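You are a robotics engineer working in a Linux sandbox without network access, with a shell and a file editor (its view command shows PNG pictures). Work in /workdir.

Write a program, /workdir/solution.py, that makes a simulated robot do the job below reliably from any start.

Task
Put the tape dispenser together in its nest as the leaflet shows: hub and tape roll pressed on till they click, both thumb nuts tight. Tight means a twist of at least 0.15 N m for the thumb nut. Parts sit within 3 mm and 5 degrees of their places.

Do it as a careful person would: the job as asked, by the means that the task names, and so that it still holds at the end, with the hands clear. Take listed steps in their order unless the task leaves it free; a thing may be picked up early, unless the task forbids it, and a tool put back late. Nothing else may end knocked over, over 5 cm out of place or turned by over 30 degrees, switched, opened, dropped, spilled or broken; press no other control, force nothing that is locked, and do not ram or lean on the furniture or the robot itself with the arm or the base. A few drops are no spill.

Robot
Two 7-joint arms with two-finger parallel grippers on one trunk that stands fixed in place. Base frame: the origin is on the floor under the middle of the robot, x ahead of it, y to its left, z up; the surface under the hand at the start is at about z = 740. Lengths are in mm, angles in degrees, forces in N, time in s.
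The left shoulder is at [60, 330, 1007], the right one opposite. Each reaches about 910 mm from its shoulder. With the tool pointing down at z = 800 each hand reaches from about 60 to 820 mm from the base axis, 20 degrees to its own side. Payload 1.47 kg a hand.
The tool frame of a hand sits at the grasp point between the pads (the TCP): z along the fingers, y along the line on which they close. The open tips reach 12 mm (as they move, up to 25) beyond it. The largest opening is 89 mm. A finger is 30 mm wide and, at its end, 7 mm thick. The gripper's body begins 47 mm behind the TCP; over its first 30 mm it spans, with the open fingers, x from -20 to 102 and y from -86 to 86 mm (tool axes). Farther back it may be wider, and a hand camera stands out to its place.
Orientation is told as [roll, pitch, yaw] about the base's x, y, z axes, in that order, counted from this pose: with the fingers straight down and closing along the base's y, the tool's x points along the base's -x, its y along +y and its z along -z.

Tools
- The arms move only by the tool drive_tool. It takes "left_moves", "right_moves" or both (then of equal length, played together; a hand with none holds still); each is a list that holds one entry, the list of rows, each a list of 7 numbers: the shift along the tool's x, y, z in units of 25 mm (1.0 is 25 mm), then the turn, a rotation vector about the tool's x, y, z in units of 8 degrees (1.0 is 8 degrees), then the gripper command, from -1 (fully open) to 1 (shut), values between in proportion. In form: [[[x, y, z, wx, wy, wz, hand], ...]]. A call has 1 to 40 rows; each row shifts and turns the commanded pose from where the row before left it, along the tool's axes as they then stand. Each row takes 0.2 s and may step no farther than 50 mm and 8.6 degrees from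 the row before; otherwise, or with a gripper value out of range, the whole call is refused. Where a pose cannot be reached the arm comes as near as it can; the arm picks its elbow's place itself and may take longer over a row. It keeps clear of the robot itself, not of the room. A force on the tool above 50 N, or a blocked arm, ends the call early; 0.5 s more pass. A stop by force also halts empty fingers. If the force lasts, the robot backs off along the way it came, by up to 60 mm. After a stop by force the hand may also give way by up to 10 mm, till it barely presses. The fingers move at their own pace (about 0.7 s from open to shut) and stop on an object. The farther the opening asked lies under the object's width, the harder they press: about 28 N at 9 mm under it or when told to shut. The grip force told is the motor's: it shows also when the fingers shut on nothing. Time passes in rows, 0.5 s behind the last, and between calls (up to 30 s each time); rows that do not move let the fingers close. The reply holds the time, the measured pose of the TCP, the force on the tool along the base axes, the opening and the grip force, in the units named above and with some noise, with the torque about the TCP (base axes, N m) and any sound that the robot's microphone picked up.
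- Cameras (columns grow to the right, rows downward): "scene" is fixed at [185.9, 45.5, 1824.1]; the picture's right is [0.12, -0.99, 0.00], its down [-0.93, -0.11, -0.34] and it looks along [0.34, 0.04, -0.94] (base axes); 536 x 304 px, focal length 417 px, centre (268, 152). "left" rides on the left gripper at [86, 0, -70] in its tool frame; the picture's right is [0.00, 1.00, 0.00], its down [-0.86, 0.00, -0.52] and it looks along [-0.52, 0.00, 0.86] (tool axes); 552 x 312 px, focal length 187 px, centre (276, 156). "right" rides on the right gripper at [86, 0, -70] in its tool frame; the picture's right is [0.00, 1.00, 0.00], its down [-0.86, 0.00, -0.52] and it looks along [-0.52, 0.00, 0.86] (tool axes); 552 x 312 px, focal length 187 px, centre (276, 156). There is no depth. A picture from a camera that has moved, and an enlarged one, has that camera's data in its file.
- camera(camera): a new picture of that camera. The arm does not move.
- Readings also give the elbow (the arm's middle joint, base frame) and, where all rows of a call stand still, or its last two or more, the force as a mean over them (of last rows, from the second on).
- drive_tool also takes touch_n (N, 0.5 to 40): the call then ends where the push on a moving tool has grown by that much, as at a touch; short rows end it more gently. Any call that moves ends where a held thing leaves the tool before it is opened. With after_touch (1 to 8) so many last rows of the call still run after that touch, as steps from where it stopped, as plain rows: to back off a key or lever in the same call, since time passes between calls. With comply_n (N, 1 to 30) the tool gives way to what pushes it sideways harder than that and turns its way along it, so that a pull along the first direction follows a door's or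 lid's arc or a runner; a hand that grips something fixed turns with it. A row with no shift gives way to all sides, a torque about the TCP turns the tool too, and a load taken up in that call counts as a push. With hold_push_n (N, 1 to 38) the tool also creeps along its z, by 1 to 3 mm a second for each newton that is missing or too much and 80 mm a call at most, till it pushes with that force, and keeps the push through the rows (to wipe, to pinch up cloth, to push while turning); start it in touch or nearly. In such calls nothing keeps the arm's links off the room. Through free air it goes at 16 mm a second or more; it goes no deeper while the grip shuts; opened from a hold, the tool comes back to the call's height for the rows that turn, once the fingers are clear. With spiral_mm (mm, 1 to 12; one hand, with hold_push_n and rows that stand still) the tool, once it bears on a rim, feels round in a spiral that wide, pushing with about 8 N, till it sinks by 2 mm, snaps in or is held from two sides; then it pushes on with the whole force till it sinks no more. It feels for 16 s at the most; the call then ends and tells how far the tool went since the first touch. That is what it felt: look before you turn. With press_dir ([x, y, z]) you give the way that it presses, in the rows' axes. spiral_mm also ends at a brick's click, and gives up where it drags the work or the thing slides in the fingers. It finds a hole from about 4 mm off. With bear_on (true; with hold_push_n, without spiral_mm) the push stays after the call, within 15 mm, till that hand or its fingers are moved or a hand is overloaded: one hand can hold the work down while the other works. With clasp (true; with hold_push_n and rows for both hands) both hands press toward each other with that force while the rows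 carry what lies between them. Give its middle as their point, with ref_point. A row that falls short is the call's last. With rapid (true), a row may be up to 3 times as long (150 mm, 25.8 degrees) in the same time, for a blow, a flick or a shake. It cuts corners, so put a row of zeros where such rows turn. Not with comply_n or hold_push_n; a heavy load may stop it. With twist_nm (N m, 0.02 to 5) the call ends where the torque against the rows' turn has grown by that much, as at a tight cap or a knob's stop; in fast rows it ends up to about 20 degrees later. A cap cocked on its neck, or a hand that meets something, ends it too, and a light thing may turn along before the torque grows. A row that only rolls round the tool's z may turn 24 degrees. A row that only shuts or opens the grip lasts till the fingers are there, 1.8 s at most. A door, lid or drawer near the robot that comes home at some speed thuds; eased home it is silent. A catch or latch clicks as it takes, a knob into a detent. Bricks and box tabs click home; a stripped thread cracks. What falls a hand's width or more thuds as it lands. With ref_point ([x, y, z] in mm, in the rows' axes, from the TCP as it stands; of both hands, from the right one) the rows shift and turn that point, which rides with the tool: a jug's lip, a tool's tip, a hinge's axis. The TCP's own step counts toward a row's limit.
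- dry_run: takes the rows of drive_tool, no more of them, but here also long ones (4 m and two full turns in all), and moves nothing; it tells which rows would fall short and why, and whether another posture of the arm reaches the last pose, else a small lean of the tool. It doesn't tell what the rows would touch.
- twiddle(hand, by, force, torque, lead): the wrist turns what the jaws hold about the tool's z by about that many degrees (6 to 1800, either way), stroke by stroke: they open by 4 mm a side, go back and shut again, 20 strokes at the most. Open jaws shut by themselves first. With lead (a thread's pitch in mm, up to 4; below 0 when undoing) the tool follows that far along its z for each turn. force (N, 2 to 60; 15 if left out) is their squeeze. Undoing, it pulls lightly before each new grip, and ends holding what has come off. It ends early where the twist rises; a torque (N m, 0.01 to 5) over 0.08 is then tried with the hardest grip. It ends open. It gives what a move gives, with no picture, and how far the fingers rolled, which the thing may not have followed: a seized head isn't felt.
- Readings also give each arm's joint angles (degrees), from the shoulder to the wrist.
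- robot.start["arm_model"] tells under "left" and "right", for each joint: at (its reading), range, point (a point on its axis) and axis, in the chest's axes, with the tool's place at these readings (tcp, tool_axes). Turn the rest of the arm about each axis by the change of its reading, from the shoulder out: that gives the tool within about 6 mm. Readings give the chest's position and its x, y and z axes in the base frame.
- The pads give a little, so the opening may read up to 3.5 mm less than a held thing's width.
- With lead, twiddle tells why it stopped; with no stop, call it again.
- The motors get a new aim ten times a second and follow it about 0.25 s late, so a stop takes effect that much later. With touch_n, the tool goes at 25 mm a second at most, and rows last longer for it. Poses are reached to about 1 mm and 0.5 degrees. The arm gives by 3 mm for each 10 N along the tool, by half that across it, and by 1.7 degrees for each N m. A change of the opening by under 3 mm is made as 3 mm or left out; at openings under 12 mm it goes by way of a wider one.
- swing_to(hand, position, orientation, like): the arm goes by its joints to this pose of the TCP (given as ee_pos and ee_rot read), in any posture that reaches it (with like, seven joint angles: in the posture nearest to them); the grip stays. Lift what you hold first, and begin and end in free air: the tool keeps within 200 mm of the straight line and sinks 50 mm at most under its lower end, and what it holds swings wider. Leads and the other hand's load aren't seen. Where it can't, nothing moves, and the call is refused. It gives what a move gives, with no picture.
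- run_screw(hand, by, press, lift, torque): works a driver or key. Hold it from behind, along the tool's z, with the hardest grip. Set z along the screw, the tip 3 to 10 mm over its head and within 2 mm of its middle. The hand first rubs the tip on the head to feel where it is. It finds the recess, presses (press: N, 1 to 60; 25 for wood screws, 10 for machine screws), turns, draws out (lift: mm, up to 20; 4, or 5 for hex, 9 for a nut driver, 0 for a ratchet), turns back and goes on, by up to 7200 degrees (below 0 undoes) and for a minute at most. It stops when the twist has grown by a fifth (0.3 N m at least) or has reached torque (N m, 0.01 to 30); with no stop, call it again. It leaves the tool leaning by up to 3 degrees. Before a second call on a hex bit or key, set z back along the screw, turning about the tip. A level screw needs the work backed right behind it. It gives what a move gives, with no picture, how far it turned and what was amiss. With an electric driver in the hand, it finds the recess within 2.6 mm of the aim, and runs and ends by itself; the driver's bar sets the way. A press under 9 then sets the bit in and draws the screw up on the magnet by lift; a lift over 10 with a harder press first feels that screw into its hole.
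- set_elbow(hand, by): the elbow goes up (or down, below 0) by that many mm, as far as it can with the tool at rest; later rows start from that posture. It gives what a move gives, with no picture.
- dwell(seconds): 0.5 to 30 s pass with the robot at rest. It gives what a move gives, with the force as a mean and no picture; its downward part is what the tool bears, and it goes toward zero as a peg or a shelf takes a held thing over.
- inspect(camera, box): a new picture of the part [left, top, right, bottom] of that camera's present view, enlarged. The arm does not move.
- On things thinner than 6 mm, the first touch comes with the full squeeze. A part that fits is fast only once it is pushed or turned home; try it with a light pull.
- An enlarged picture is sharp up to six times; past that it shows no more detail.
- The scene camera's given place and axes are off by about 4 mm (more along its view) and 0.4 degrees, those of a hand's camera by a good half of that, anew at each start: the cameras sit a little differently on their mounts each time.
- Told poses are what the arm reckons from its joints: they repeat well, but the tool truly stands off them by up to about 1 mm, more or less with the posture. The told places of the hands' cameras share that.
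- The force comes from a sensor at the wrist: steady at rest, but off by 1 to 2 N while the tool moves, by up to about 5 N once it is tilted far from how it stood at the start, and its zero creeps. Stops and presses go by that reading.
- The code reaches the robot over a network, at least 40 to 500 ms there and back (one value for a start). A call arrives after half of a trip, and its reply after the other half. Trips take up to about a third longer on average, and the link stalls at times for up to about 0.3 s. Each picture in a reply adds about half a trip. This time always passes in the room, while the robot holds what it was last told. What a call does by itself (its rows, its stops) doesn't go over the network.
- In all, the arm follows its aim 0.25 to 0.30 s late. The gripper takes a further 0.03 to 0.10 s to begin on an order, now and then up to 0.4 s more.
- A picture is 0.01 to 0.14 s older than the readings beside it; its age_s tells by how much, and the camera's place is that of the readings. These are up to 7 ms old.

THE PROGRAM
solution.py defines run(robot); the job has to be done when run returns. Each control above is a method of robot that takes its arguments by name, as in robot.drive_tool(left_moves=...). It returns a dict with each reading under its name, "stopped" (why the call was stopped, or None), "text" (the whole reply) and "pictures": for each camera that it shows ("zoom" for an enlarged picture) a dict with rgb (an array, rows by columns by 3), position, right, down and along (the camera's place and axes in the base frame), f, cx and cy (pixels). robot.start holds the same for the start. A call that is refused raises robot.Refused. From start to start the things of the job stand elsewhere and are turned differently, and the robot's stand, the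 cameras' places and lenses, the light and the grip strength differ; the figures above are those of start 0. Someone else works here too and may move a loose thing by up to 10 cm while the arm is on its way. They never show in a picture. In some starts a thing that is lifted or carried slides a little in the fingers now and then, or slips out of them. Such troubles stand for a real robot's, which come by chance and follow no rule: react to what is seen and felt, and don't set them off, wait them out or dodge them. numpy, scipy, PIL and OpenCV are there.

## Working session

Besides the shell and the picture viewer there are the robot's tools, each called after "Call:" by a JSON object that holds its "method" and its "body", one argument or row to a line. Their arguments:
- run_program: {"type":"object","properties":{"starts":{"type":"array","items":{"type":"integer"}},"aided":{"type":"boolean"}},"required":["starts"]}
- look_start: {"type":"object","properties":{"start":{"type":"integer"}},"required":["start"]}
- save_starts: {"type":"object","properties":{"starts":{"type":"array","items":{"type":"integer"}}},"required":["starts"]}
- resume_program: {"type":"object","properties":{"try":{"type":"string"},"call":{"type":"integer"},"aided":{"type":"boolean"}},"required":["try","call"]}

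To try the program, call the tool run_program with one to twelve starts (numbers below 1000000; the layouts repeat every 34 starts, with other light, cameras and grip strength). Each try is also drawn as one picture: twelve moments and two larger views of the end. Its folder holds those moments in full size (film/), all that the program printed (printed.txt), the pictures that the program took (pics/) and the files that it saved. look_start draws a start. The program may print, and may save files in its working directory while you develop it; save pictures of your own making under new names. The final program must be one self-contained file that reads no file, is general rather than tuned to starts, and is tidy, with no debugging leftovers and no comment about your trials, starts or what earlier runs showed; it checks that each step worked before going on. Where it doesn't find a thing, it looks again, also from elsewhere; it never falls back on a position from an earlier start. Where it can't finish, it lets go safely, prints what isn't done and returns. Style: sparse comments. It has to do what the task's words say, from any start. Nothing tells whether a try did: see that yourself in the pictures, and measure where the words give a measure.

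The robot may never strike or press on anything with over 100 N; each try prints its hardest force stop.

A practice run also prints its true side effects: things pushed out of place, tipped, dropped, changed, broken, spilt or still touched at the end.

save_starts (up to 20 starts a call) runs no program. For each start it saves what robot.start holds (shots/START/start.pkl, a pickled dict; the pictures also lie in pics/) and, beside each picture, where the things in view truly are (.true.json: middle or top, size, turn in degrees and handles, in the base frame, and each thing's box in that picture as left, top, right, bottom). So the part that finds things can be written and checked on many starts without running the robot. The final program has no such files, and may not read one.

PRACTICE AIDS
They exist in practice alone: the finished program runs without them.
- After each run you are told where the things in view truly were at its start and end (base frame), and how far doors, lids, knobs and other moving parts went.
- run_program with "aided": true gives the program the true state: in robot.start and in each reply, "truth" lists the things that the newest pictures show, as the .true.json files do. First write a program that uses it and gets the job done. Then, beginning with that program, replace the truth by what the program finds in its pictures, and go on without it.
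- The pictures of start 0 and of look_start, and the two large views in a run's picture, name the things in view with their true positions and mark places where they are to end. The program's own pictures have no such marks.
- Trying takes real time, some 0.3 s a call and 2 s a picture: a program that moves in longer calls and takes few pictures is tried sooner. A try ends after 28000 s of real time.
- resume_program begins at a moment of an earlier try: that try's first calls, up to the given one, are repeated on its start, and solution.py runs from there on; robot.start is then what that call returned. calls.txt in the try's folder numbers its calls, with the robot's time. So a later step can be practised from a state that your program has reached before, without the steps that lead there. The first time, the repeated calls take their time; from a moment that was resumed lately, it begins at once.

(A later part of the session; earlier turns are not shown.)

View /workdir/dev/a.png

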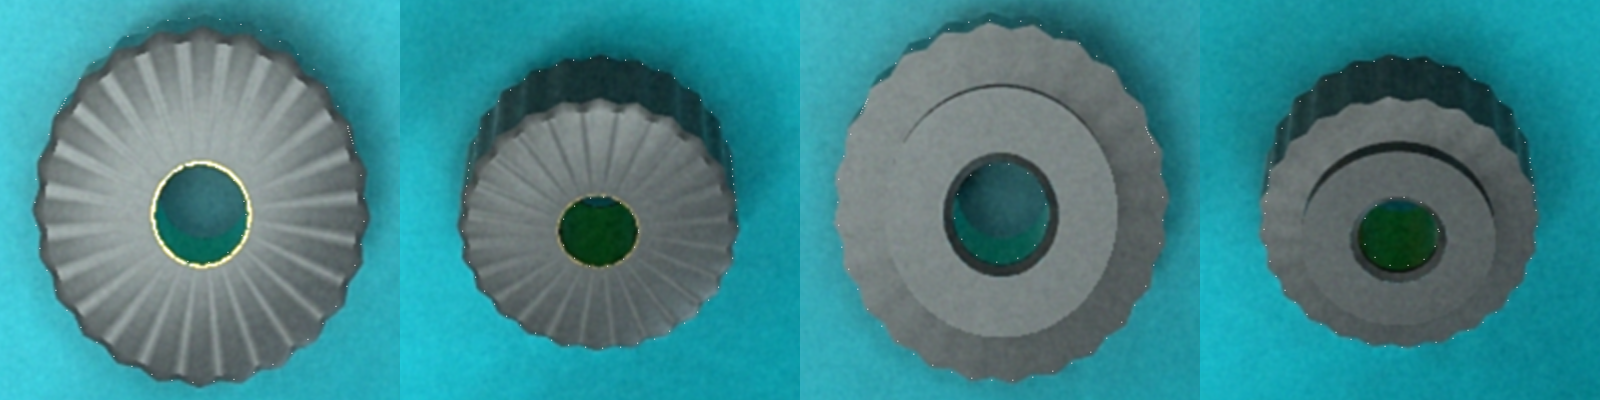

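```bash
cd /workdir && ls && cat build.sh && wc -l src/*.py && cat src/a_geo.py src/b_parts.py
```

```text
build.sh
dev
pics
runs
shots
solution.py
src
start0
#!/bin/sh
cd /workdir && cat src/[a-z]_*.py > solution.py && python -c "import solution"
  179 src/a_geo.py
   78 src/b_parts.py
  248 src/c_vision.py
  200 src/d_arm.py
  532 src/e_job.py
   47 src/z_dev.py
 1284 total
from collections import namedtuple
from functools import cached_property
from itertools import groupby, product

import cv2
import numpy as np
from scipy.optimize import least_squares
from scipy.spatial.transform import Rotation

UP = np.array([0.0, 0.0, 1.0])


# ---------------------------------------------------------------- geometry

def turn(vector):
    """Rotation matrix of a rotation vector in degrees."""
    return cv2.Rodrigues(np.radians(np.asarray(vector, float)))[0]


def turn_vector(R):
    return np.degrees(Rotation.from_matrix(R).as_rotvec())


def pose(p=(0, 0, 0), R=None):
    T = np.eye(4)
    T[:3, 3] = p
    if R is not None:
        T[:3, :3] = R
    return T


def flat_pose(x, y, z, yaw=0.0):
    return pose((x, y, z), turn((0, 0, yaw)))


def inv(T):
    return pose(-T[:3, :3].T @ T[:3, 3], T[:3, :3].T)


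def apply(T, P):
    return np.asarray(P, float) @ T[:3, :3].T + T[:3, 3]


def small_move(x):
    return pose(x[:3], turn(x[3:6]))


def raised(T, dz):
    return pose((0, 0, dz)) @ T


def same(A, B):
    return np.allclose(A[:3, 3], B[:3, 3], atol=2) and np.allclose(A[:3, :3], B[:3, :3], atol=0.01)


def unit(v):
    return v / np.maximum(np.linalg.norm(v, axis=-1, keepdims=True), 1e-9)


def wrap(angle):
    return (angle + 180) % 360 - 180


def heading(v):
    return np.degrees(np.arctan2(v[1], v[0]))


def lean(T):
    return np.degrees(np.arccos(np.clip(T[2, 2], -1, 1)))


def steps(first, last, step):
    return np.linspace(first, last, int(np.ceil(abs(last - first) / step)) + 1)


def arc(r, a0, a1, n, at=(0, 0)):
    a = np.radians(np.linspace(a0, a1, n))
    return np.c_[at[0] + r * np.cos(a), at[1] + r * np.sin(a)]


def circle(r, at=(0, 0), n=32):
    return arc(r * (1 + 3.3 / n ** 2), 0, 360, n + 1, at)[:-1]


def box(x0, x1, y0, y1):
    return np.array([[x0, y0], [x1, y0], [x1, y1], [x0, y1]], float)


def grown(loop, by):
    d = unit(np.roll(loop, -1, 0) - loop)
    n = np.c_[d[:, 1], -d[:, 0]]
    m = np.roll(n, 1, 0)
    return loop + by * (n + m) / (1 + (n * m).sum(1))[:, None]


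class Shape:
    """A union of upright prisms, each (bottom, top, outline, *holes), all loops counter-clockwise."""

    def __init__(self, *prisms):
        self.source = prisms
        self.prisms = []
        for z0, z1, outline, *holes in prisms:
            loops = [np.asarray(outline, float)] + [np.asarray(h, float)[::-1] for h in holes]
            a, b, before = (np.vstack([np.roll(loop, k, 0) for loop in loops]) for k in (0, -1, 1))
            self.prisms.append((z0, z1, a, b, before))
        self.corners = np.vstack([np.c_[p, np.full(len(p), z)] for z0, z1, a, b, _ in self.prisms
                                  for p, z in ((a, z0), (b, z0), (a, z1), (b, z1))])

    def __add__(self, other):
        return Shape(*self.source, *other.source)

    def hit(self, eye, P, reach):
        """Whether the rays from eye to P, followed to `reach` times their length, meet the shape."""
        D = P - eye
        dz = np.where(np.abs(D[:, 2]) < 1e-9, 1e-9, D[:, 2])
        out = np.zeros(len(P), bool)
        for z0, z1, a, b, _ in self.prisms:
            ta, tb = (z0 - eye[2]) / dz, (z1 - eye[2]) / dz
            t0, t1 = np.maximum(np.minimum(ta, tb), 0), np.minimum(np.maximum(ta, tb), reach)
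            k = np.flatnonzero((t1 > t0) & ~out)
            d = D[k, :2]
            across = np.c_[-d[:, 1], d[:, 0]]
            A, B = a - eye[:2], b - eye[:2]
            sa, sb = across @ A.T, across @ B.T
            i, j = np.nonzero((sa > 0) != (sb > 0))
            w = (sa[i, j] / (sa[i, j] - sb[i, j]))[:, None]
            t = ((A[j] * (1 - w) + B[j] * w) * d[i]).sum(1) / (d[i] ** 2).sum(1)
            early = np.bincount(i, t <= t0[k][i], len(k))
            within = np.bincount(i, (t > t0[k][i]) & (t < t1[k][i]), len(k))
            out[k] = (early % 2 == 1) | (within > 0)
        return out

    def outline(self, eye, step):
        """Points of the outline as seen from eye, with the outward direction and the tangent at each."""
        first, second, base = [], [], 0
        for z0, z1, a, b, before in self.prisms:
            n = len(a)
            to_eye = eye[:2] - a
            front, front_before = (to_eye[:, 0] * d[:, 1] > to_eye[:, 1] * d[:, 0] for d in (b - a, a - before))
            for keep, i, j in ((front != (eye[2] < z0), 0, 1), (front != (eye[2] > z1), 2, 3),
                               (front != front_before, 0, 2)):
                k = base + np.flatnonzero(keep)
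                first.append(k + i * n)
                second.append(k + j * n)
            base += 4 * n
        i, j = np.concatenate(first), np.concatenate(second)
        length = np.linalg.norm(self.corners[j] - self.corners[i], axis=1)
        ends = np.cumsum(length)
        s = np.arange(step / 2, ends[-1], step)
        k = np.searchsorted(ends, s)
        i, j, t = i[k], j[k], (1 - (ends[k] - s) / length[k])[:, None]
        along = self.corners[j] - self.corners[i]
        P = self.corners[i] + t * along
        N = unit(np.cross(along, P - eye))
        N[self.hit(eye, P + 0.05 * N, 9)] *= -1
        keep = ~(self.hit(eye, P + 0.05 * N, 9) | self.hit(eye, P + 0.8 * N, 9))
        return P[keep], N[keep], unit(along[keep])

    def paint(self, canvas, pixels):
        """Fill the shape's picture, given the pixel of each of its corners."""
        pixels = np.round(pixels * 16).astype(np.int32)
        for _, _, *loops in self.source:
            ends = np.cumsum([len(loop) for loop in loops])
            own, pixels = pixels[:4 * ends[-1]].reshape(4, -1, 2), pixels[4 * ends[-1]:]
            cv2.fillPoly(canvas, np.split(own[2], ends[:-1]), 1, shift=4)
            for side in own[[0, 1, 3, 2]].transpose(1, 0, 2).copy():
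                cv2.fillConvexPoly(canvas, side, 1, shift=4)

    @cached_property
    def points(self):
        """Points spread over the walls and tops."""
        out = []
        for z0, z1, a, b, _ in self.prisms:
            rim = np.vstack([np.linspace(p, q, int(np.hypot(*(q - p)) / 3) + 1, False) for p, q in zip(a, b)])
            out += [np.c_[rim, np.full(len(rim), z)] for z in np.linspace(z1, z0, int((z1 - z0) / 10) + 2)]
            (x0, y0), (x1, y1) = a.min(0), a.max(0)
            grid = np.mgrid[x0:x1:5, y0:y1:5, z1:z1 + 0.5].reshape(3, -1).T
            out.append(grid[self.hit(UP * 1e4, grid - 0.01 * UP, 1)])
        return np.vstack(out)


# ---------------------------------------------------------------- the dispenser

TABLE_Z = 740.0
STUD_A, STUD_B, PIN, STOP_PIN = (-78, -33), (-43, 41), (-54, -45), (-26, 55)
STUD_TOP = 73
FRAME_OUTLINE = np.vstack([[(15.9, 43.2), (-26.25, 58.6), (-48.2, 49.9), (-77.4, 25.2), (-98.2, -5.5), (-88.5, -37.0),
                            (-84.75, -42.6), (-55.1, -52.1), (8.1, -45.2)], arc(46.1, -66, 58, 11)])
FRAME_WALL = [(-95.5, -8.2), (-85.3, 4.5), (-75.5, 22.75), (-56.3, 38.7),
              (-59.0, 41.0), (-77.3, 24.7), (-87.2, 7.1), (-98.4, -6.0)]
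PLATE_OUTLINE = np.array([(-31.93, -9.87), (-19.99, -19.85), (-20.91, -41.12), (-16.12, -46.01), (-8.27, -45.99),
                          (3.83, -35.99), (9.8, -20.15), (10.87, -3.51), (16.08, 17.74), (32.07, 33.74), (31.11, 43.53),
                          (24.46, 47.45), (16.5, 44.53), (-10.99, 21.17), (-21.25, 2.77)]) / 1.013
PLATE_HOLES = ((-12.0, -36.7), (23.0, 37.3))
COVER_AXIS, COVER_EYE = (0, -38), (-43, 3)
FRAME_IN_NEST = flat_pose(25.07, -4.91, 12)


def tube(z0, z1, outer, inner, at=(0, 0)):
    return z0, z1, circle(outer, at), circle(inner, at)


def face(z, *loops):
    return Shape((z - 0.1, z, *loops))


LIGHT, DARK, PLAIN = 1, -1, 0


class Kind:
    """A kind of thing. `body` is its bulk and `patch` what shows in its colour. `marks` are the outlines that
    fix its pose, each with what lies inside it: a colour, or LIGHT, DARK or PLAIN for a bare edge."""

    def __init__(self, name, colour, body, marks=None, patch=None, turns=0):
        self.name, self.colour, self.body, self.turns = name, colour, body, turns
        self.patch = patch or body
        self.marks = marks or [(self.patch, colour)]
        low, high = body.corners.min(0), body.corners.max(0)
        self.middle, self.height = (low + high) / 2, high[2]
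        self.radius = np.linalg.norm(body.corners - self.middle, axis=1).max()


BOARD = box(-99.9, 99.9, -79.9, 79.9)
RIM = [grown(FRAME_OUTLINE, by) + FRAME_IN_NEST[:2, 3] for by in (11.1, 0.7)]
NEST = Kind("nest", "wood", Shape((0, 12, BOARD), (12, 17, *RIM)), turns=360,
            marks=[(face(12, BOARD), "wood")], patch=face(12, BOARD, RIM[0]) + face(12, RIM[1]))
REST = Kind("plate rest", "wood", turns=180,
            body=Shape((0, 4, box(-30, 30, -45, 45)), (4, 14, box(-30, 30, -26, -18)), (4, 14, box(-30, 30, 18, 26))))

FRAME_PLASTIC = Shape((5, 57, FRAME_WALL), (5, 41, circle(5, n=12)), (5, 20, circle(2.5, STOP_PIN, 8)))
FRAME_STEEL = Shape((5, 55, circle(2.5, PIN, 12)),
                    *[(5, z, circle(r, at, 12)) for at in (STUD_A, STUD_B) for z, r in ((57, 4), (STUD_TOP, 3))])
FRAME = Kind("frame", "orange", Shape((0, 5, FRAME_OUTLINE)) + FRAME_PLASTIC + FRAME_STEEL, turns=360,
             patch=Shape((0, 5, FRAME_OUTLINE)) + FRAME_PLASTIC)
NESTED_FRAME_MARKS = [(face(5, FRAME_OUTLINE) + FRAME_PLASTIC, LIGHT)]

HUB_STEPS = ((0, 2, 42.1), (2, 32, 37.3), (32, 35, 36.5), (35, 38, 35.7))
HUB = Kind("hub", "orange", Shape(*[tube(*step, 34) for step in HUB_STEPS], (0, 38, circle(10))),
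           marks=[(Shape(*[(z0, z1, circle(r)) for z0, z1, r in HUB_STEPS]), "orange"), (face(38, circle(33.95)), DARK),
                  (face(37.8, circle(9.85)), LIGHT), (face(36.9, circle(5.15)), DARK)])
TAPE = Kind("tape roll", "yellow", Shape(tube(0, 48, 49.4, 38)), patch=face(48, circle(49.2), circle(40.7)),
            marks=[(face(48, circle(49.2)), PLAIN), (face(48, circle(40.7)), PLAIN)])
SLEEVE = Kind("guide sleeve", "grey", Shape((0, 50, circle(6.5))), patch=face(50, circle(7)),
              marks=[(Shape((0.5, 49.5, circle(6.45))), PLAIN), (face(50, circle(6.15)), LIGHT),
                     (face(50, circle(3.93)), DARK)])
ROLLER = Kind("rubber roller", "grey", Shape((0, 50, circle(14))),
              marks=[(Shape((0.4, 49.7, circle(13.95))), PLAIN), (face(48.8, circle(4.32)), DARK)])
COVER_WALL = np.vstack([arc(56, 23.5, 130.7, 20, COVER_AXIS), arc(53.2, 130.7, 23.5, 20, COVER_AXIS)])
COVER = Kind("palm cover", "blue", Shape((0, 50, COVER_WALL), (0, 50, circle(7.35, COVER_EYE))), turns=360)
RIB_MIDDLE, RIB_HEADING = (-3.0, 0.5), 64.7
RIB = apply(flat_pose(*RIB_MIDDLE, 0, RIB_HEADING), np.c_[box(-15, 15, -6, 6), np.zeros(4)])[:, :2]
PLATE = Kind("side plate", "blue", Shape((0, 4, PLATE_OUTLINE), (4, 13, RIB)), turns=360,
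             marks=[(face(4, PLATE_OUTLINE) + Shape((4, 13, RIB)), "blue"),
                    (Shape(*[(3.7, 3.8, circle(3.6, hole)) for hole in PLATE_HOLES]), PLAIN)])
NUT = Kind("thumb nut", "grey", Shape((0, 12, circle(11.5))),
           marks=[(Shape((2.2, 11.4, circle(11.4))), PLAIN), (face(12, circle(3.2)), DARK)])
KINDS = (NEST, REST, FRAME, HUB, TAPE, SLEEVE, ROLLER, COVER, PLATE, NUT)
```

```bash
cd /workdir && cat src/c_vision.py src/d_arm.py
```

```text
# ---------------------------------------------------------------- vision

def colour_masks(rgb):
    """Sorts the pixels by hue, which glare leaves alone."""
    r, g, b = cv2.split(rgb)
    across, along = 0.866 * (g - b), r - (g + b) / 2
    hue = (np.degrees(np.arctan2(across, along)) + 30) % 360 - 30
    chroma, value = np.hypot(across, along), rgb.max(2)
    vivid = chroma > 0.15 * value + 5
    teal = vivid & (np.abs(hue - 186) < 12)
    table_hue = np.median(hue[teal]) if teal.mean() > 0.05 else 186
    masks = {"table": vivid & (np.abs(hue - table_hue) < 12),
             "orange": vivid & (hue > -8) & (hue < 22),
             "wood": vivid & (hue >= 22) & (hue < 47),
             "yellow": (chroma > 0.06 * value + 12) & (hue >= 47) & (hue < 70),
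             "blue": (chroma > 0.25 * value + 12) & (hue >= table_hue + 14) & (hue < 260)}
    masks["grey"] = ~np.any(list(masks.values()), 0)
    return {name: mask.astype(np.float32) for name, mask in masks.items()}


def sample(image, pixels, how=cv2.INTER_LINEAR):
    pixels = pixels.astype(np.float32)
    return cv2.remap(image, pixels[..., 0], pixels[..., 1], how)


class View:
    """A picture with its camera. `mount` corrects the told camera pose; `covers` are the (pose, shape) in the way."""

    def __init__(self, picture, mount, covers=()):
        self.rgb = cv2.GaussianBlur(np.asarray(picture["rgb"], np.float32), (0, 0), 0.7)
        self.masks = colour_masks(self.rgb)
        self.size = np.array(self.rgb.shape[1::-1])
        self.f, self.centre = picture["f"], np.array([picture["cx"], picture["cy"]]) - 0.5
        self.told, self.mount, self.covers = camera_pose(picture), mount, list(covers)

    @property
    def camera(self):
        return self.told @ small_move(self.mount)

    def project(self, P):
        Q = apply(inv(self.camera), P)
        return Q[..., :2] / np.maximum(Q[..., 2:], 1) * self.f + self.centre

    def on_level(self, pixels, z):
        camera = self.camera
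        flat = (np.asarray(pixels, float) - self.centre) / self.f
        rays = flat @ camera[:3, :2].T + camera[:3, 2]
        return camera[:3, 3] + rays * (z - camera[2, 3]) / np.minimum(rays[..., 2:], -0.05)

    def shows(self, P, margin=3):
        pixels = self.project(P)
        seen = ((pixels > margin) & (pixels < self.size - 1 - margin)).all(1)
        for T, shape in self.covers:
            seen &= ~shape.hit(apply(inv(T), self.camera[:3, 3]), apply(inv(T), P), 1)
        return seen

    @cached_property
    def grain_lines(self):
        """At each pixel the doubled angle of the edge there as a vector, short where it is faint."""
        gx, gy = (cv2.Sobel(self.rgb, -1, *order) for order in ((1, 0), (0, 1)))
        xx, yy, xy = (cv2.GaussianBlur(g.sum(2), (0, 0), 1) for g in (gx * gx, gy * gy, gx * gy))
        return np.dstack([xx - yy, 2 * xy]) / (xx + yy + 4 * np.median(xx + yy) + 1)[..., None]

    def trace(self, T, shape):
        """The shape's outline where it is in view: points, outward directions, their pixels and pixels per mm."""
        step = np.clip(np.ptp(shape.corners, axis=0).max() / 30, 0.5, 3)
        P, N, along = shape.outline(apply(inv(T), self.camera[:3, 3]), step)
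        P, N, along = apply(T, P), N @ T[:3, :3].T, along @ T[:3, :3].T
        seen = self.shows(P)
        P, N, along = P[seen], N[seen], along[seen]
        pixels = self.project(P)
        outward, tangent = (self.project(P + 0.1 * N) - pixels) * 10, unit(self.project(P + 0.1 * along) - pixels)
        return P, N, pixels, outward - tangent * (outward * tangent).sum(1)[:, None]

    def edges(self, T, shape, inside, reach):
        """Looks for the shape's outline up to `reach` mm from where pose T puts it. Gives, for each outline point
        in view, the point, its outward direction, how far outward the edge is (nan if none) and a pixel's size."""
        P, N, pixels, outward = self.trace(T, shape)
        grain = 1 / np.linalg.norm(outward, axis=1)
        if not len(P):
            return P, N, grain, grain
        coloured = inside in self.masks
        half = int(np.clip((reach if coloured else min(reach, 1.2)) / np.median(grain), 2, 60)) + 2
        s = np.arange(-half, half + 0.1, 0.5)
        lines = np.clip(pixels[:, None] + s[:, None] * unit(outward)[:, None], 0, self.size - 1)
        rgb = sample(self.rgb, lines, cv2.INTER_CUBIC)
        change = rgb[:, :-2] - rgb[:, 2:]
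        if not coloured:
            drop = change @ (0.7, 0.3, 0) * inside if inside else 0.7 * np.linalg.norm(change, axis=2)
        elif reach > 1:
            member = sample(self.masks[inside], lines)
            drop = 5 * (member[:, :-2] - member[:, 2:])
        else:
            member = sample(self.masks[inside], lines)
            contrast = np.array([[1.0, 0, 0]]) if inside == "wood" else unit(rgb[:, 0] - rgb[:, -1])
            drop = (change * contrast[:, None]).sum(2)
            drop *= (member[:, :len(s) // 2].max(1) > 0.5)[:, None] & (member[:, -1:] < 0.5)
        peaks = (drop[:, 1:-1] >= np.maximum(drop[:, :-2], drop[:, 2:])) & (drop[:, 1:-1] > 1.5)
        merit = peaks * np.sqrt(np.abs(drop[:, 1:-1])) * (1 - 0.6 * np.abs(s[2:-2]) / half)
        k = merit.argmax(1) + 1
        a, b, c = (drop[np.arange(len(k)), k + j] for j in (-1, 0, 1))
        shift = 0.25 * (a - c) / np.minimum(a - 2 * b + c, -1e-6)
        return P, N, np.where(peaks.any(1), (s[k + 1] + shift) * grain, np.nan), grain


def camera_pose(picture):
    u, _, v = np.linalg.svd(np.array([picture["right"], picture["down"], picture["along"]], float).T)
    return pose(picture["position"], u @ v)


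def edge_rows(view, T, marks, reach):
    """Edge measurements of one view: points, directions, offsets, weights, and the share that fits."""
    P, N, off, grain = (np.concatenate(x) for x in zip(*[view.edges(T, *mark, reach) for mark in marks]))
    found = np.isfinite(off)
    share = np.sum(np.abs(off[found]) < 0.3 + 0.7 * grain[found]) / max(len(off), 30)
    P, N, off, grain = P[found], N[found], off[found], grain[found]
    return P, N, off, np.sqrt(16 / max(len(off), 32)) / (0.1 + 0.2 * grain), share


def agreement(marks, T, view, moves):
    """How well the marks run along the view's edges after each of the moves, up to 1."""
    P, _, _, outward = (np.concatenate(x) for x in zip(*[view.trace(T, shape) for shape, _ in marks]))
    if len(P) < 10:
        return np.zeros(len(moves))
    u, v = unit(outward).T
    lines = sample(view.grain_lines, view.project(P @ moves[:, :3, :3].transpose(0, 2, 1) + moves[:, None, :3, 3]))
    return (lines[..., 0] @ (u * u - v * v) + lines[..., 1] @ (2 * u * v)) / len(P)


def leverage(P, N, frame):
    """How far each point moves along N for a small move (mm, degrees) of `frame` along and about its own axes."""
    N = N @ frame[:3, :3]
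    return np.c_[N, np.radians(np.cross(apply(inv(frame), P), N))]


def robust_step(J, off, weight, so_far, spread, reach):
    step = np.zeros(J.shape[1])
    for scale in (reach, reach / 2, reach / 3, reach / 3):
        w = weight / np.sqrt(1 + ((off - J @ step) / scale) ** 2)
        A, b = np.vstack([J * w[:, None], np.diag(1 / spread)]), np.r_[off * w, -so_far / spread]
        step = np.linalg.lstsq(A, b, rcond=None)[0]
    return step


def grid(*spans):
    """All small moves within the spans (mm along, then degrees about three axes), given as (span, step) or 0."""
    axes = [np.arange(-span[0], span[0] + 1e-6, span[1]) if span else [0] for span in (spans + (0,) * 6)[:6]]
    return np.stack(np.meshgrid(*axes), -1).reshape(-1, 6)


def fit(marks, T, views, spread, reach=2, frame=None, tries=None):
    """Moves pose T till the marks lie on the views' edges, starting from the best of `tries`. `spread` is how far
    it is likely off along and about the axes of `frame`. Gives the pose and how well it agrees with each view."""
    frame = T if frame is None else frame
    local, spread, x = inv(frame) @ T, np.maximum(spread, 1e-3), np.zeros(6)
    if tries is not None:
        moves = np.tile(np.eye(4), (len(tries), 1, 1))
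        moves[:, :3, 3], moves[:, :3, :3] = tries[:, :3], Rotation.from_rotvec(tries[:, 3:], degrees=True).as_matrix()
        scores = sum(agreement(marks, T, view, frame @ moves @ inv(frame)) for view in views)
        x += tries[np.argmax(scores - 0.005 * np.log1p((tries / spread) ** 2).sum(1))]
    for reach in [r for r in (reach, reach, reach / 2, reach / 4) if r > 1] + [1, 0.7, 0.7]:
        moved = frame @ small_move(x)
        rows = [edge_rows(view, moved @ local, marks, reach)[:4] for view in views]
        P, N, off, weight = (np.concatenate(r) for r in zip(*rows))
        x += robust_step(leverage(P, N, moved), off, weight / max(reach / 2, 1), x, np.hypot(spread, x / 2), reach)
    T = frame @ small_move(x) @ local
    return T, np.array([agreement(marks, T, view, np.eye(4)[None])[0] for view in views])


def calibrate(mount, nest, views):
    """Finds, from views of the nest, how a camera truly sits (into `mount`) and where the nest is."""
    spread, x = np.array([2.5, 2.5, 2.5, 0.25, 0.25, 0.25, 20, 20, 1e-3, 1e-3, 1e-3, 10]), np.zeros(12)
    for reach in (10, 6, 3, 1, 0.7, 0.7):
        T, rows = nest @ small_move(x[6:]), []
        for view in views:
            P, N, off, weight, _ = edge_rows(view, T, NEST.marks, reach)
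            rows.append((np.c_[-leverage(P, N, view.camera), leverage(P, N, T)], off, weight))
        x += robust_step(*(np.concatenate(r) for r in zip(*rows)), x, spread, reach)
        mount[:] = x[:6]
    return nest @ small_move(x[6:])


def match_patch(view, kind, at, poses):
    """Slides the kind's patch, in each pose, over its colour around a point: the best score and pose."""
    cell, play = np.clip(kind.radius / 40, 0.6, 3), 0.6 * kind.radius
    eye, z = view.camera[:3, 3], at[2]
    slant = np.hypot(*(at - eye)[:2]) / (eye[2] - z)
    inner, extra = int((kind.radius + slant * kind.height + 8) / cell), int(play / cell)
    steps = np.arange(-inner - extra, inner + extra + 1) * cell
    pixels = view.project(at + np.stack(np.meshgrid(steps, steps, [0]), -1)[:, :, 0])
    picture = sample(view.masks[kind.colour], pixels)
    picture += 0.4 * (1 - sample(np.ones_like(view.masks[kind.colour]), pixels))
    best = (-1, None)
    for T in poses:
        rays = apply(T, kind.patch.corners) - eye
        shadow = eye[:2] + rays[:, :2] * (z - eye[2]) / rays[:, 2:]
        centring = at[:2] - (shadow.min(0) + shadow.max(0)) / 2
        inside = np.zeros((2 * inner + 1,) * 2, np.float32)
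        kind.patch.paint(inside, (shadow + centring - at[:2]) / cell + inner)
        around = cv2.dilate(inside, cv2.getStructuringElement(cv2.MORPH_ELLIPSE, (13, 13)))
        around -= cv2.dilate(inside, np.ones((3, 3)))
        scores = cv2.matchTemplate(picture, inside / inside.sum() - around / around.sum(), cv2.TM_CCORR)
        _, score, _, where = cv2.minMaxLoc(cv2.GaussianBlur(scores, (3, 3), 0))
        if score > best[0]:
            best = (score, pose((*(centring + (np.array(where) - extra) * cell), 0)) @ T)
    return best


def detect(view, kind):
    """Things of that kind standing on the table in the view, as (quality, pose)."""
    eye, z = view.camera[:3, 3], TABLE_Z + kind.patch.corners[:, 2].mean()
    mask = cv2.morphologyEx(view.masks[kind.colour], cv2.MORPH_OPEN, np.ones((3, 3)))
    loops, _ = cv2.findContours(mask.astype(np.uint8), cv2.RETR_LIST, cv2.CHAIN_APPROX_SIMPLE)
    span = np.ptp(kind.patch.corners[:, :2], axis=0).max() / 2
    found = []
    for loop in loops:
        if cv2.contourArea(loop, True) > -12:
            continue
        (x, y), radius = cv2.minEnclosingCircle(view.on_level(loop[:, 0], z)[:, :2].astype(np.float32))
        if not 0.65 * span < radius < 2.2 * kind.radius or np.hypot(x - eye[0], y - eye[1]) > 1.6 * (eye[2] - z):
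            continue
        yaws = range(0, kind.turns or 1, 10)
        poses = [flat_pose(x, y, TABLE_Z, yaw) @ pose(-kind.middle * (1, 1, 0)) for yaw in yaws]
        score, T = match_patch(view, kind, np.array([x, y, z]), poses)
        if score > 0.3:
            tilt = 15 if kind is PLATE else 0
            spread = (9, 9, 8 if tilt else 0, tilt, tilt, 9 if kind.turns else 0)
            T, (match,) = fit(kind.marks, T, [view], spread, 6, tries=None if kind.turns else grid((6, 1), (6, 1)))
            found.append((match * score ** 0.3 * view.shows(apply(T, kind.patch.corners)).mean(), T))
    return found


def find_leaflet(views):
    """Points over the far part of the table that all views show covered by something big and pale."""
    xs, ys = np.arange(700, 1000, 8.0), np.arange(-480, 480, 8.0)
    cells = np.stack(np.meshgrid(xs, ys, [TABLE_Z]), -1)[:, :, 0]
    seen, covered = np.zeros(cells.shape[:2]), np.zeros(cells.shape[:2])
    for view in views:
        shown = view.shows(cells.reshape(-1, 3)).reshape(seen.shape)
        seen += shown
        covered += shown & (sample(view.masks["table"], view.project(cells)) < 0.5)
    wide = cv2.morphologyEx(((covered == seen) & (seen > 0)).astype(np.uint8), cv2.MORPH_OPEN, np.ones((33, 1)))
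    sheet = cv2.dilate(wide, np.ones((21, 7))) & (covered == seen)
    depth = np.cumsum(np.maximum.accumulate(sheet, 1), 1) * 8.0
    tops = cells + UP * np.minimum(3 * depth, 270)[..., None]
    return np.vstack([tops[depth > 0], tops[depth > 0] - 12 * UP])


# ---------------------------------------------------------------- arms

OPEN = 89.0
FINGERS_DOWN = np.diag([-1.0, 1.0, -1.0])


class Trouble(Exception):
    """A step did not go as it should, and may be tried again."""


class Lost(Exception):
    """The job can't go on."""


def tip_reach(gap):
    """How far the fingertips stand beyond the TCP; they swing on 55 mm links."""
    return np.sqrt(55 ** 2 - (35.5 - (OPEN - gap) / 2) ** 2) - 30


def hand_boxes(gap):
    """The hand as boxes (x0, x1, y0, y1, z0, z1) in the tool frame, the fingers first."""
    tip, y = tip_reach(gap), gap / 2
    finger = [(-15, 15, y, y + 7.5, tip - 20, tip), (-15, 15, y, y + 12, tip - 45, tip - 20),
              (-19, 19, y, y + 42, -70, tip - 45)]
    mirrored = [(x0, x1, -y1, -y0, z0, z1) for x0, x1, y0, y1, z0, z1 in finger]
    return np.array(finger + mirrored + [(-20, 20, -86, 86, -80, -47), (0, 104, -48, 48, -125, -47),
                                         (-50, 50, -70, 70, -300, -77)], float)


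def clearance(T, gap, points):
    """The least distance from the hand at pose T to any of the points."""
    P = apply(inv(T), points)
    boxes = hand_boxes(gap)
    outside = np.maximum(np.maximum(boxes[:, None, ::2] - P, P - boxes[:, None, 1::2]), 0)
    return np.sqrt((outside ** 2).sum(2).min(initial=1e6)) if lowest(T, gap) > TABLE_Z + 0.5 else 0.0


def lowest(T, gap):
    """The height of the hand's lowest point."""
    boxes = hand_boxes(gap)
    return T[2, 3] + np.minimum(boxes[:, ::2] * T[2, :3], boxes[:, 1::2] * T[2, :3]).sum(1).min()


def pointing_down(p, yaw, tilt=0.0):
    """A tool pose with the camera toward `yaw`; `tilt` swings the fingers toward the camera's side."""
    return pose(p, turn((0, 0, yaw + 180)) @ FINGERS_DOWN @ turn((0, tilt, 0)))


class Arm:
    def __init__(self, robot, side):
        self.robot, self.side, self.sign = robot, side, 1 if side == "left" else -1
        self.model = {key: np.array(robot.start["arm_model"][side][key], float)
                      for key in ("at", "point", "axis", "tcp", "tool_axes")}
        self.chest = pose(robot.start["chest position"], np.array(robot.start["chest axes"], float).T)
        self.shoulder = apply(self.chest, self.model["point"][0])
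        self.heard, self.load, self.held = "", None, None
        self.read(robot.start)
        self.aim, self.asked_gap = self.tool, OPEN
        picture = robot.start["pictures"][side]
        self.eye = inv(self.tool) @ camera_pose(picture)
        self.f, self.picture_size = picture["f"], np.array(picture["rgb"].shape[1::-1])
        self.mount = np.zeros(6)
        self.home = pointing_down((380, 450 * self.sign, TABLE_Z + 300), 0)

    def read(self, reply):
        def own(name):
            return np.array(reply[f"{self.side}_{name}"], float)
        R = Rotation.from_euler("xyz", own("ee_rot"), degrees=True).as_matrix() @ FINGERS_DOWN
        self.tool, self.gap, self.joints = pose(own("ee_pos"), R), float(own("finger_gap")), own("joint angles")
        self.force, self.torque = own("contact_force"), own("wrist_torque")
        self.stopped = reply.get("stopped")
        self.heard += str(reply.get("heard") or "")

    def outward(self, T):
        away = T[:3, 3] - self.shoulder
        return unit(away - T[:3, 2] * (away @ T[:3, 2]))

    def roll(self, T):
        """The last joint's angle at pose T, counter-clockwise from above."""
        return heading(self.outward(T) @ T[:3, :3])

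    def reaches(self, T):
        """Whether the arm takes pose T with its elbow and wrist well bent, clear of the other arm."""
        wrist = T[:3, 3] - 247 * T[:3, 2] - 76 * self.outward(T) - self.shoulder
        span, out = np.linalg.norm(wrist), np.hypot(*wrist[:2])
        if span > 640 or out < 150 or abs(self.roll(T)) > 150 or T[1, 3] * self.sign < -200:
            return False
        slope = np.arctan2(wrist[2], out) - np.arccos((351 ** 2 + span ** 2 - 298 ** 2) / (702 * span)) - 0.22
        pointing = np.arctan2(T[2, 2], T[:2, 2] @ wrist[:2] / out)
        return np.degrees(slope - pointing) > 8

    def posture(self, T):
        """Joint angles for pose T with the elbow straight up."""
        def miss(x):
            tool = pose(self.model["tcp"], self.model["tool_axes"].T)
            changes = np.insert(x, 2, 0) - self.model["at"]
            for point, axis, change in reversed(list(zip(self.model["point"], self.model["axis"], changes))):
                tool = pose(point, turn(axis * change)) @ pose(-point) @ tool
            off = inv(T) @ self.chest @ tool
            return np.r_[off[:3, 3], 5 * turn_vector(off[:3, :3])]
        way = self.model["axis"][0][2]
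        guess = [way * heading(T[:3, 3] - self.shoulder), 20, 100, 0, 60, -way * self.roll(T)]
        return np.insert(least_squares(miss, guess).x, 2, 0)

    def swing(self, T):
        angles = Rotation.from_matrix(T[:3, :3] @ FINGERS_DOWN).as_euler("xyz", degrees=True)
        self.read(self.robot.swing_to(hand=self.side, position=T[:3, 3].tolist(), orientation=angles.tolist(),
                                      like=self.posture(T).tolist()))
        self.aim = self.tool if self.stopped else T

    def play(self, poses, **options):
        """Drives through the poses, one a row. Tells whether they all ran."""
        for first in range(0, len(poses), 40):
            rows = []
            for T in poses[first:first + 40]:
                step, self.aim = inv(self.aim) @ T, T
                rows.append(np.r_[step[:3, 3] / 25, turn_vector(step[:3, :3]) / 8, 1 - 2 * self.asked_gap / OPEN])
            self.read(self.robot.drive_tool(**{f"{self.side}_moves": [np.array(rows).tolist()]}, **options))
            if self.stopped:
                self.aim = self.tool
                return False
        return True

    def line(self, A, B, stride=48.0):
        """Poses from A to B that start and end gently and turn the way the wrist can."""
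        yaw = self.roll(B) - self.roll(A) + heading(B[:3, 3] - self.shoulder) - heading(A[:3, 3] - self.shoulder)
        yaw += turn_vector(turn(-yaw * UP) @ B[:3, :3] @ A[:3, :3].T)[2]
        rest, shift = turn_vector(turn(-yaw * UP) @ B[:3, :3] @ A[:3, :3].T), B[:3, 3] - A[:3, 3]
        length = max(np.linalg.norm(shift) / stride, np.linalg.norm(yaw * UP + rest) / 8.4)
        steps = [0.25]
        while sum(steps) < length:
            steps.insert(len(steps) // 2, 0.55 if len(steps) < 3 else 1.0)
        return [pose(A[:3, 3] + t * shift, turn(t * yaw * UP) @ turn(t * rest) @ A[:3, :3])
                for t in np.cumsum(steps) / sum(steps)]

    def move(self, *goals, stride=48.0):
        poses = [T for A, B in zip((self.aim,) + goals, goals) for T in self.line(A, B, stride)]
        if not self.play(poses + poses[-1:]):
            raise Trouble(f"the {self.side} arm was stopped: {self.stopped}")
        if np.linalg.norm(self.tool[:3, 3] - self.aim[:3, 3]) > 8:
            self.aim = self.tool
            raise Trouble(f"the {self.side} arm fell short")

    def settle(self, T):
        """Comes down to T in steps, each of which takes out what the one before missed by."""
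        offset = np.zeros(3)
        for rise in (9, 6, 3, 0):
            self.move(pose(offset + rise * UP) @ T)
            miss = (T[:3, 3] - self.tool[:3, 3]) * (1, 1, 0)
            offset += 0.7 * miss
        note("settled", miss, offset)

    def feel(self, shift, force=4.0, stride=4.0):
        """Shifts the tool till it touches something. Tells whether it got all the way."""
        return self.play(self.line(self.aim, pose(shift) @ self.aim, stride), touch_n=force)

    def withdraw(self, shift):
        """Backs out of a contact; the command may have run ahead of the tool there."""
        goal = pose(shift) @ self.tool
        for _ in range(3):
            self.play(self.line(self.aim, goal, 12) + [goal] * 2)
            if np.linalg.norm(self.tool[:3, 3] - goal[:3, 3]) < 1.5:
                break
            self.aim = self.tool

    def press(self, done):
        """Presses down ever harder till `done`, steering against the way the arm bends under the load."""
        start, outward = self.aim, self.outward(self.tool)
        for force in (8, 14, 20, 25, 30, 34, 38, 40, 42):
            more = force - self.force[2]
            shift = 0.2 * self.force * (1, 1, 0) - more * (0.27 * outward + 0.7 * UP * (force > 38))
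            T = pose(self.aim[:3, 3] + shift, turn(0.06 * more * np.cross(UP, outward)) @ self.aim[:3, :3])
            push = {"hold_push_n": force, "bear_on": True} if force <= 38 else {}
            if not self.play(self.line(self.aim, T, 1.2) + [T] * 2, **push) or done():
                break
        self.play(self.line(self.aim, raised(start, 0.85 * max(self.force[2], 0)), 6))
        self.aim = start

    def jaws(self, gap):
        self.asked_gap = float(np.clip(gap, 0, OPEN))
        self.play([self.aim])

    def look(self, at=None, covers=()):
        """A view from the hand's camera, enlarged on the points `at` if given."""
        if at is None:
            reply, name = self.robot.camera(camera=self.side), self.side
        else:
            Q, size = apply(inv(self.tool @ self.eye @ small_move(self.mount)), at), self.picture_size
            pixels = np.clip(Q[:, :2] / np.maximum(Q[:, 2:], 1) * self.f + size / 2, 0, size)
            half = size / 2 * np.clip(((np.ptp(pixels, axis=0) + 20) / size).max(), 1 / 6, 1)
            middle = np.clip((pixels.min(0) + pixels.max(0)) / 2, half, size - half)
            window = np.round(np.r_[middle - half, middle + half]).astype(int).tolist()
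            reply, name = self.robot.inspect(camera=self.side, box=window), "zoom"
        picture = reply["pictures"][name]
        self.tool = camera_pose(picture) @ inv(self.eye)
        fingers = Shape(*[(z0, z1 + 1, box(x0 - 1, x1 + 1, y0 - 0.5, y1 + 2))
                          for x0, x1, y0, y1, z0, z1 in hand_boxes(self.gap)[:7]])
        return View(picture, self.mount, [(self.tool, fingers), *covers])
```

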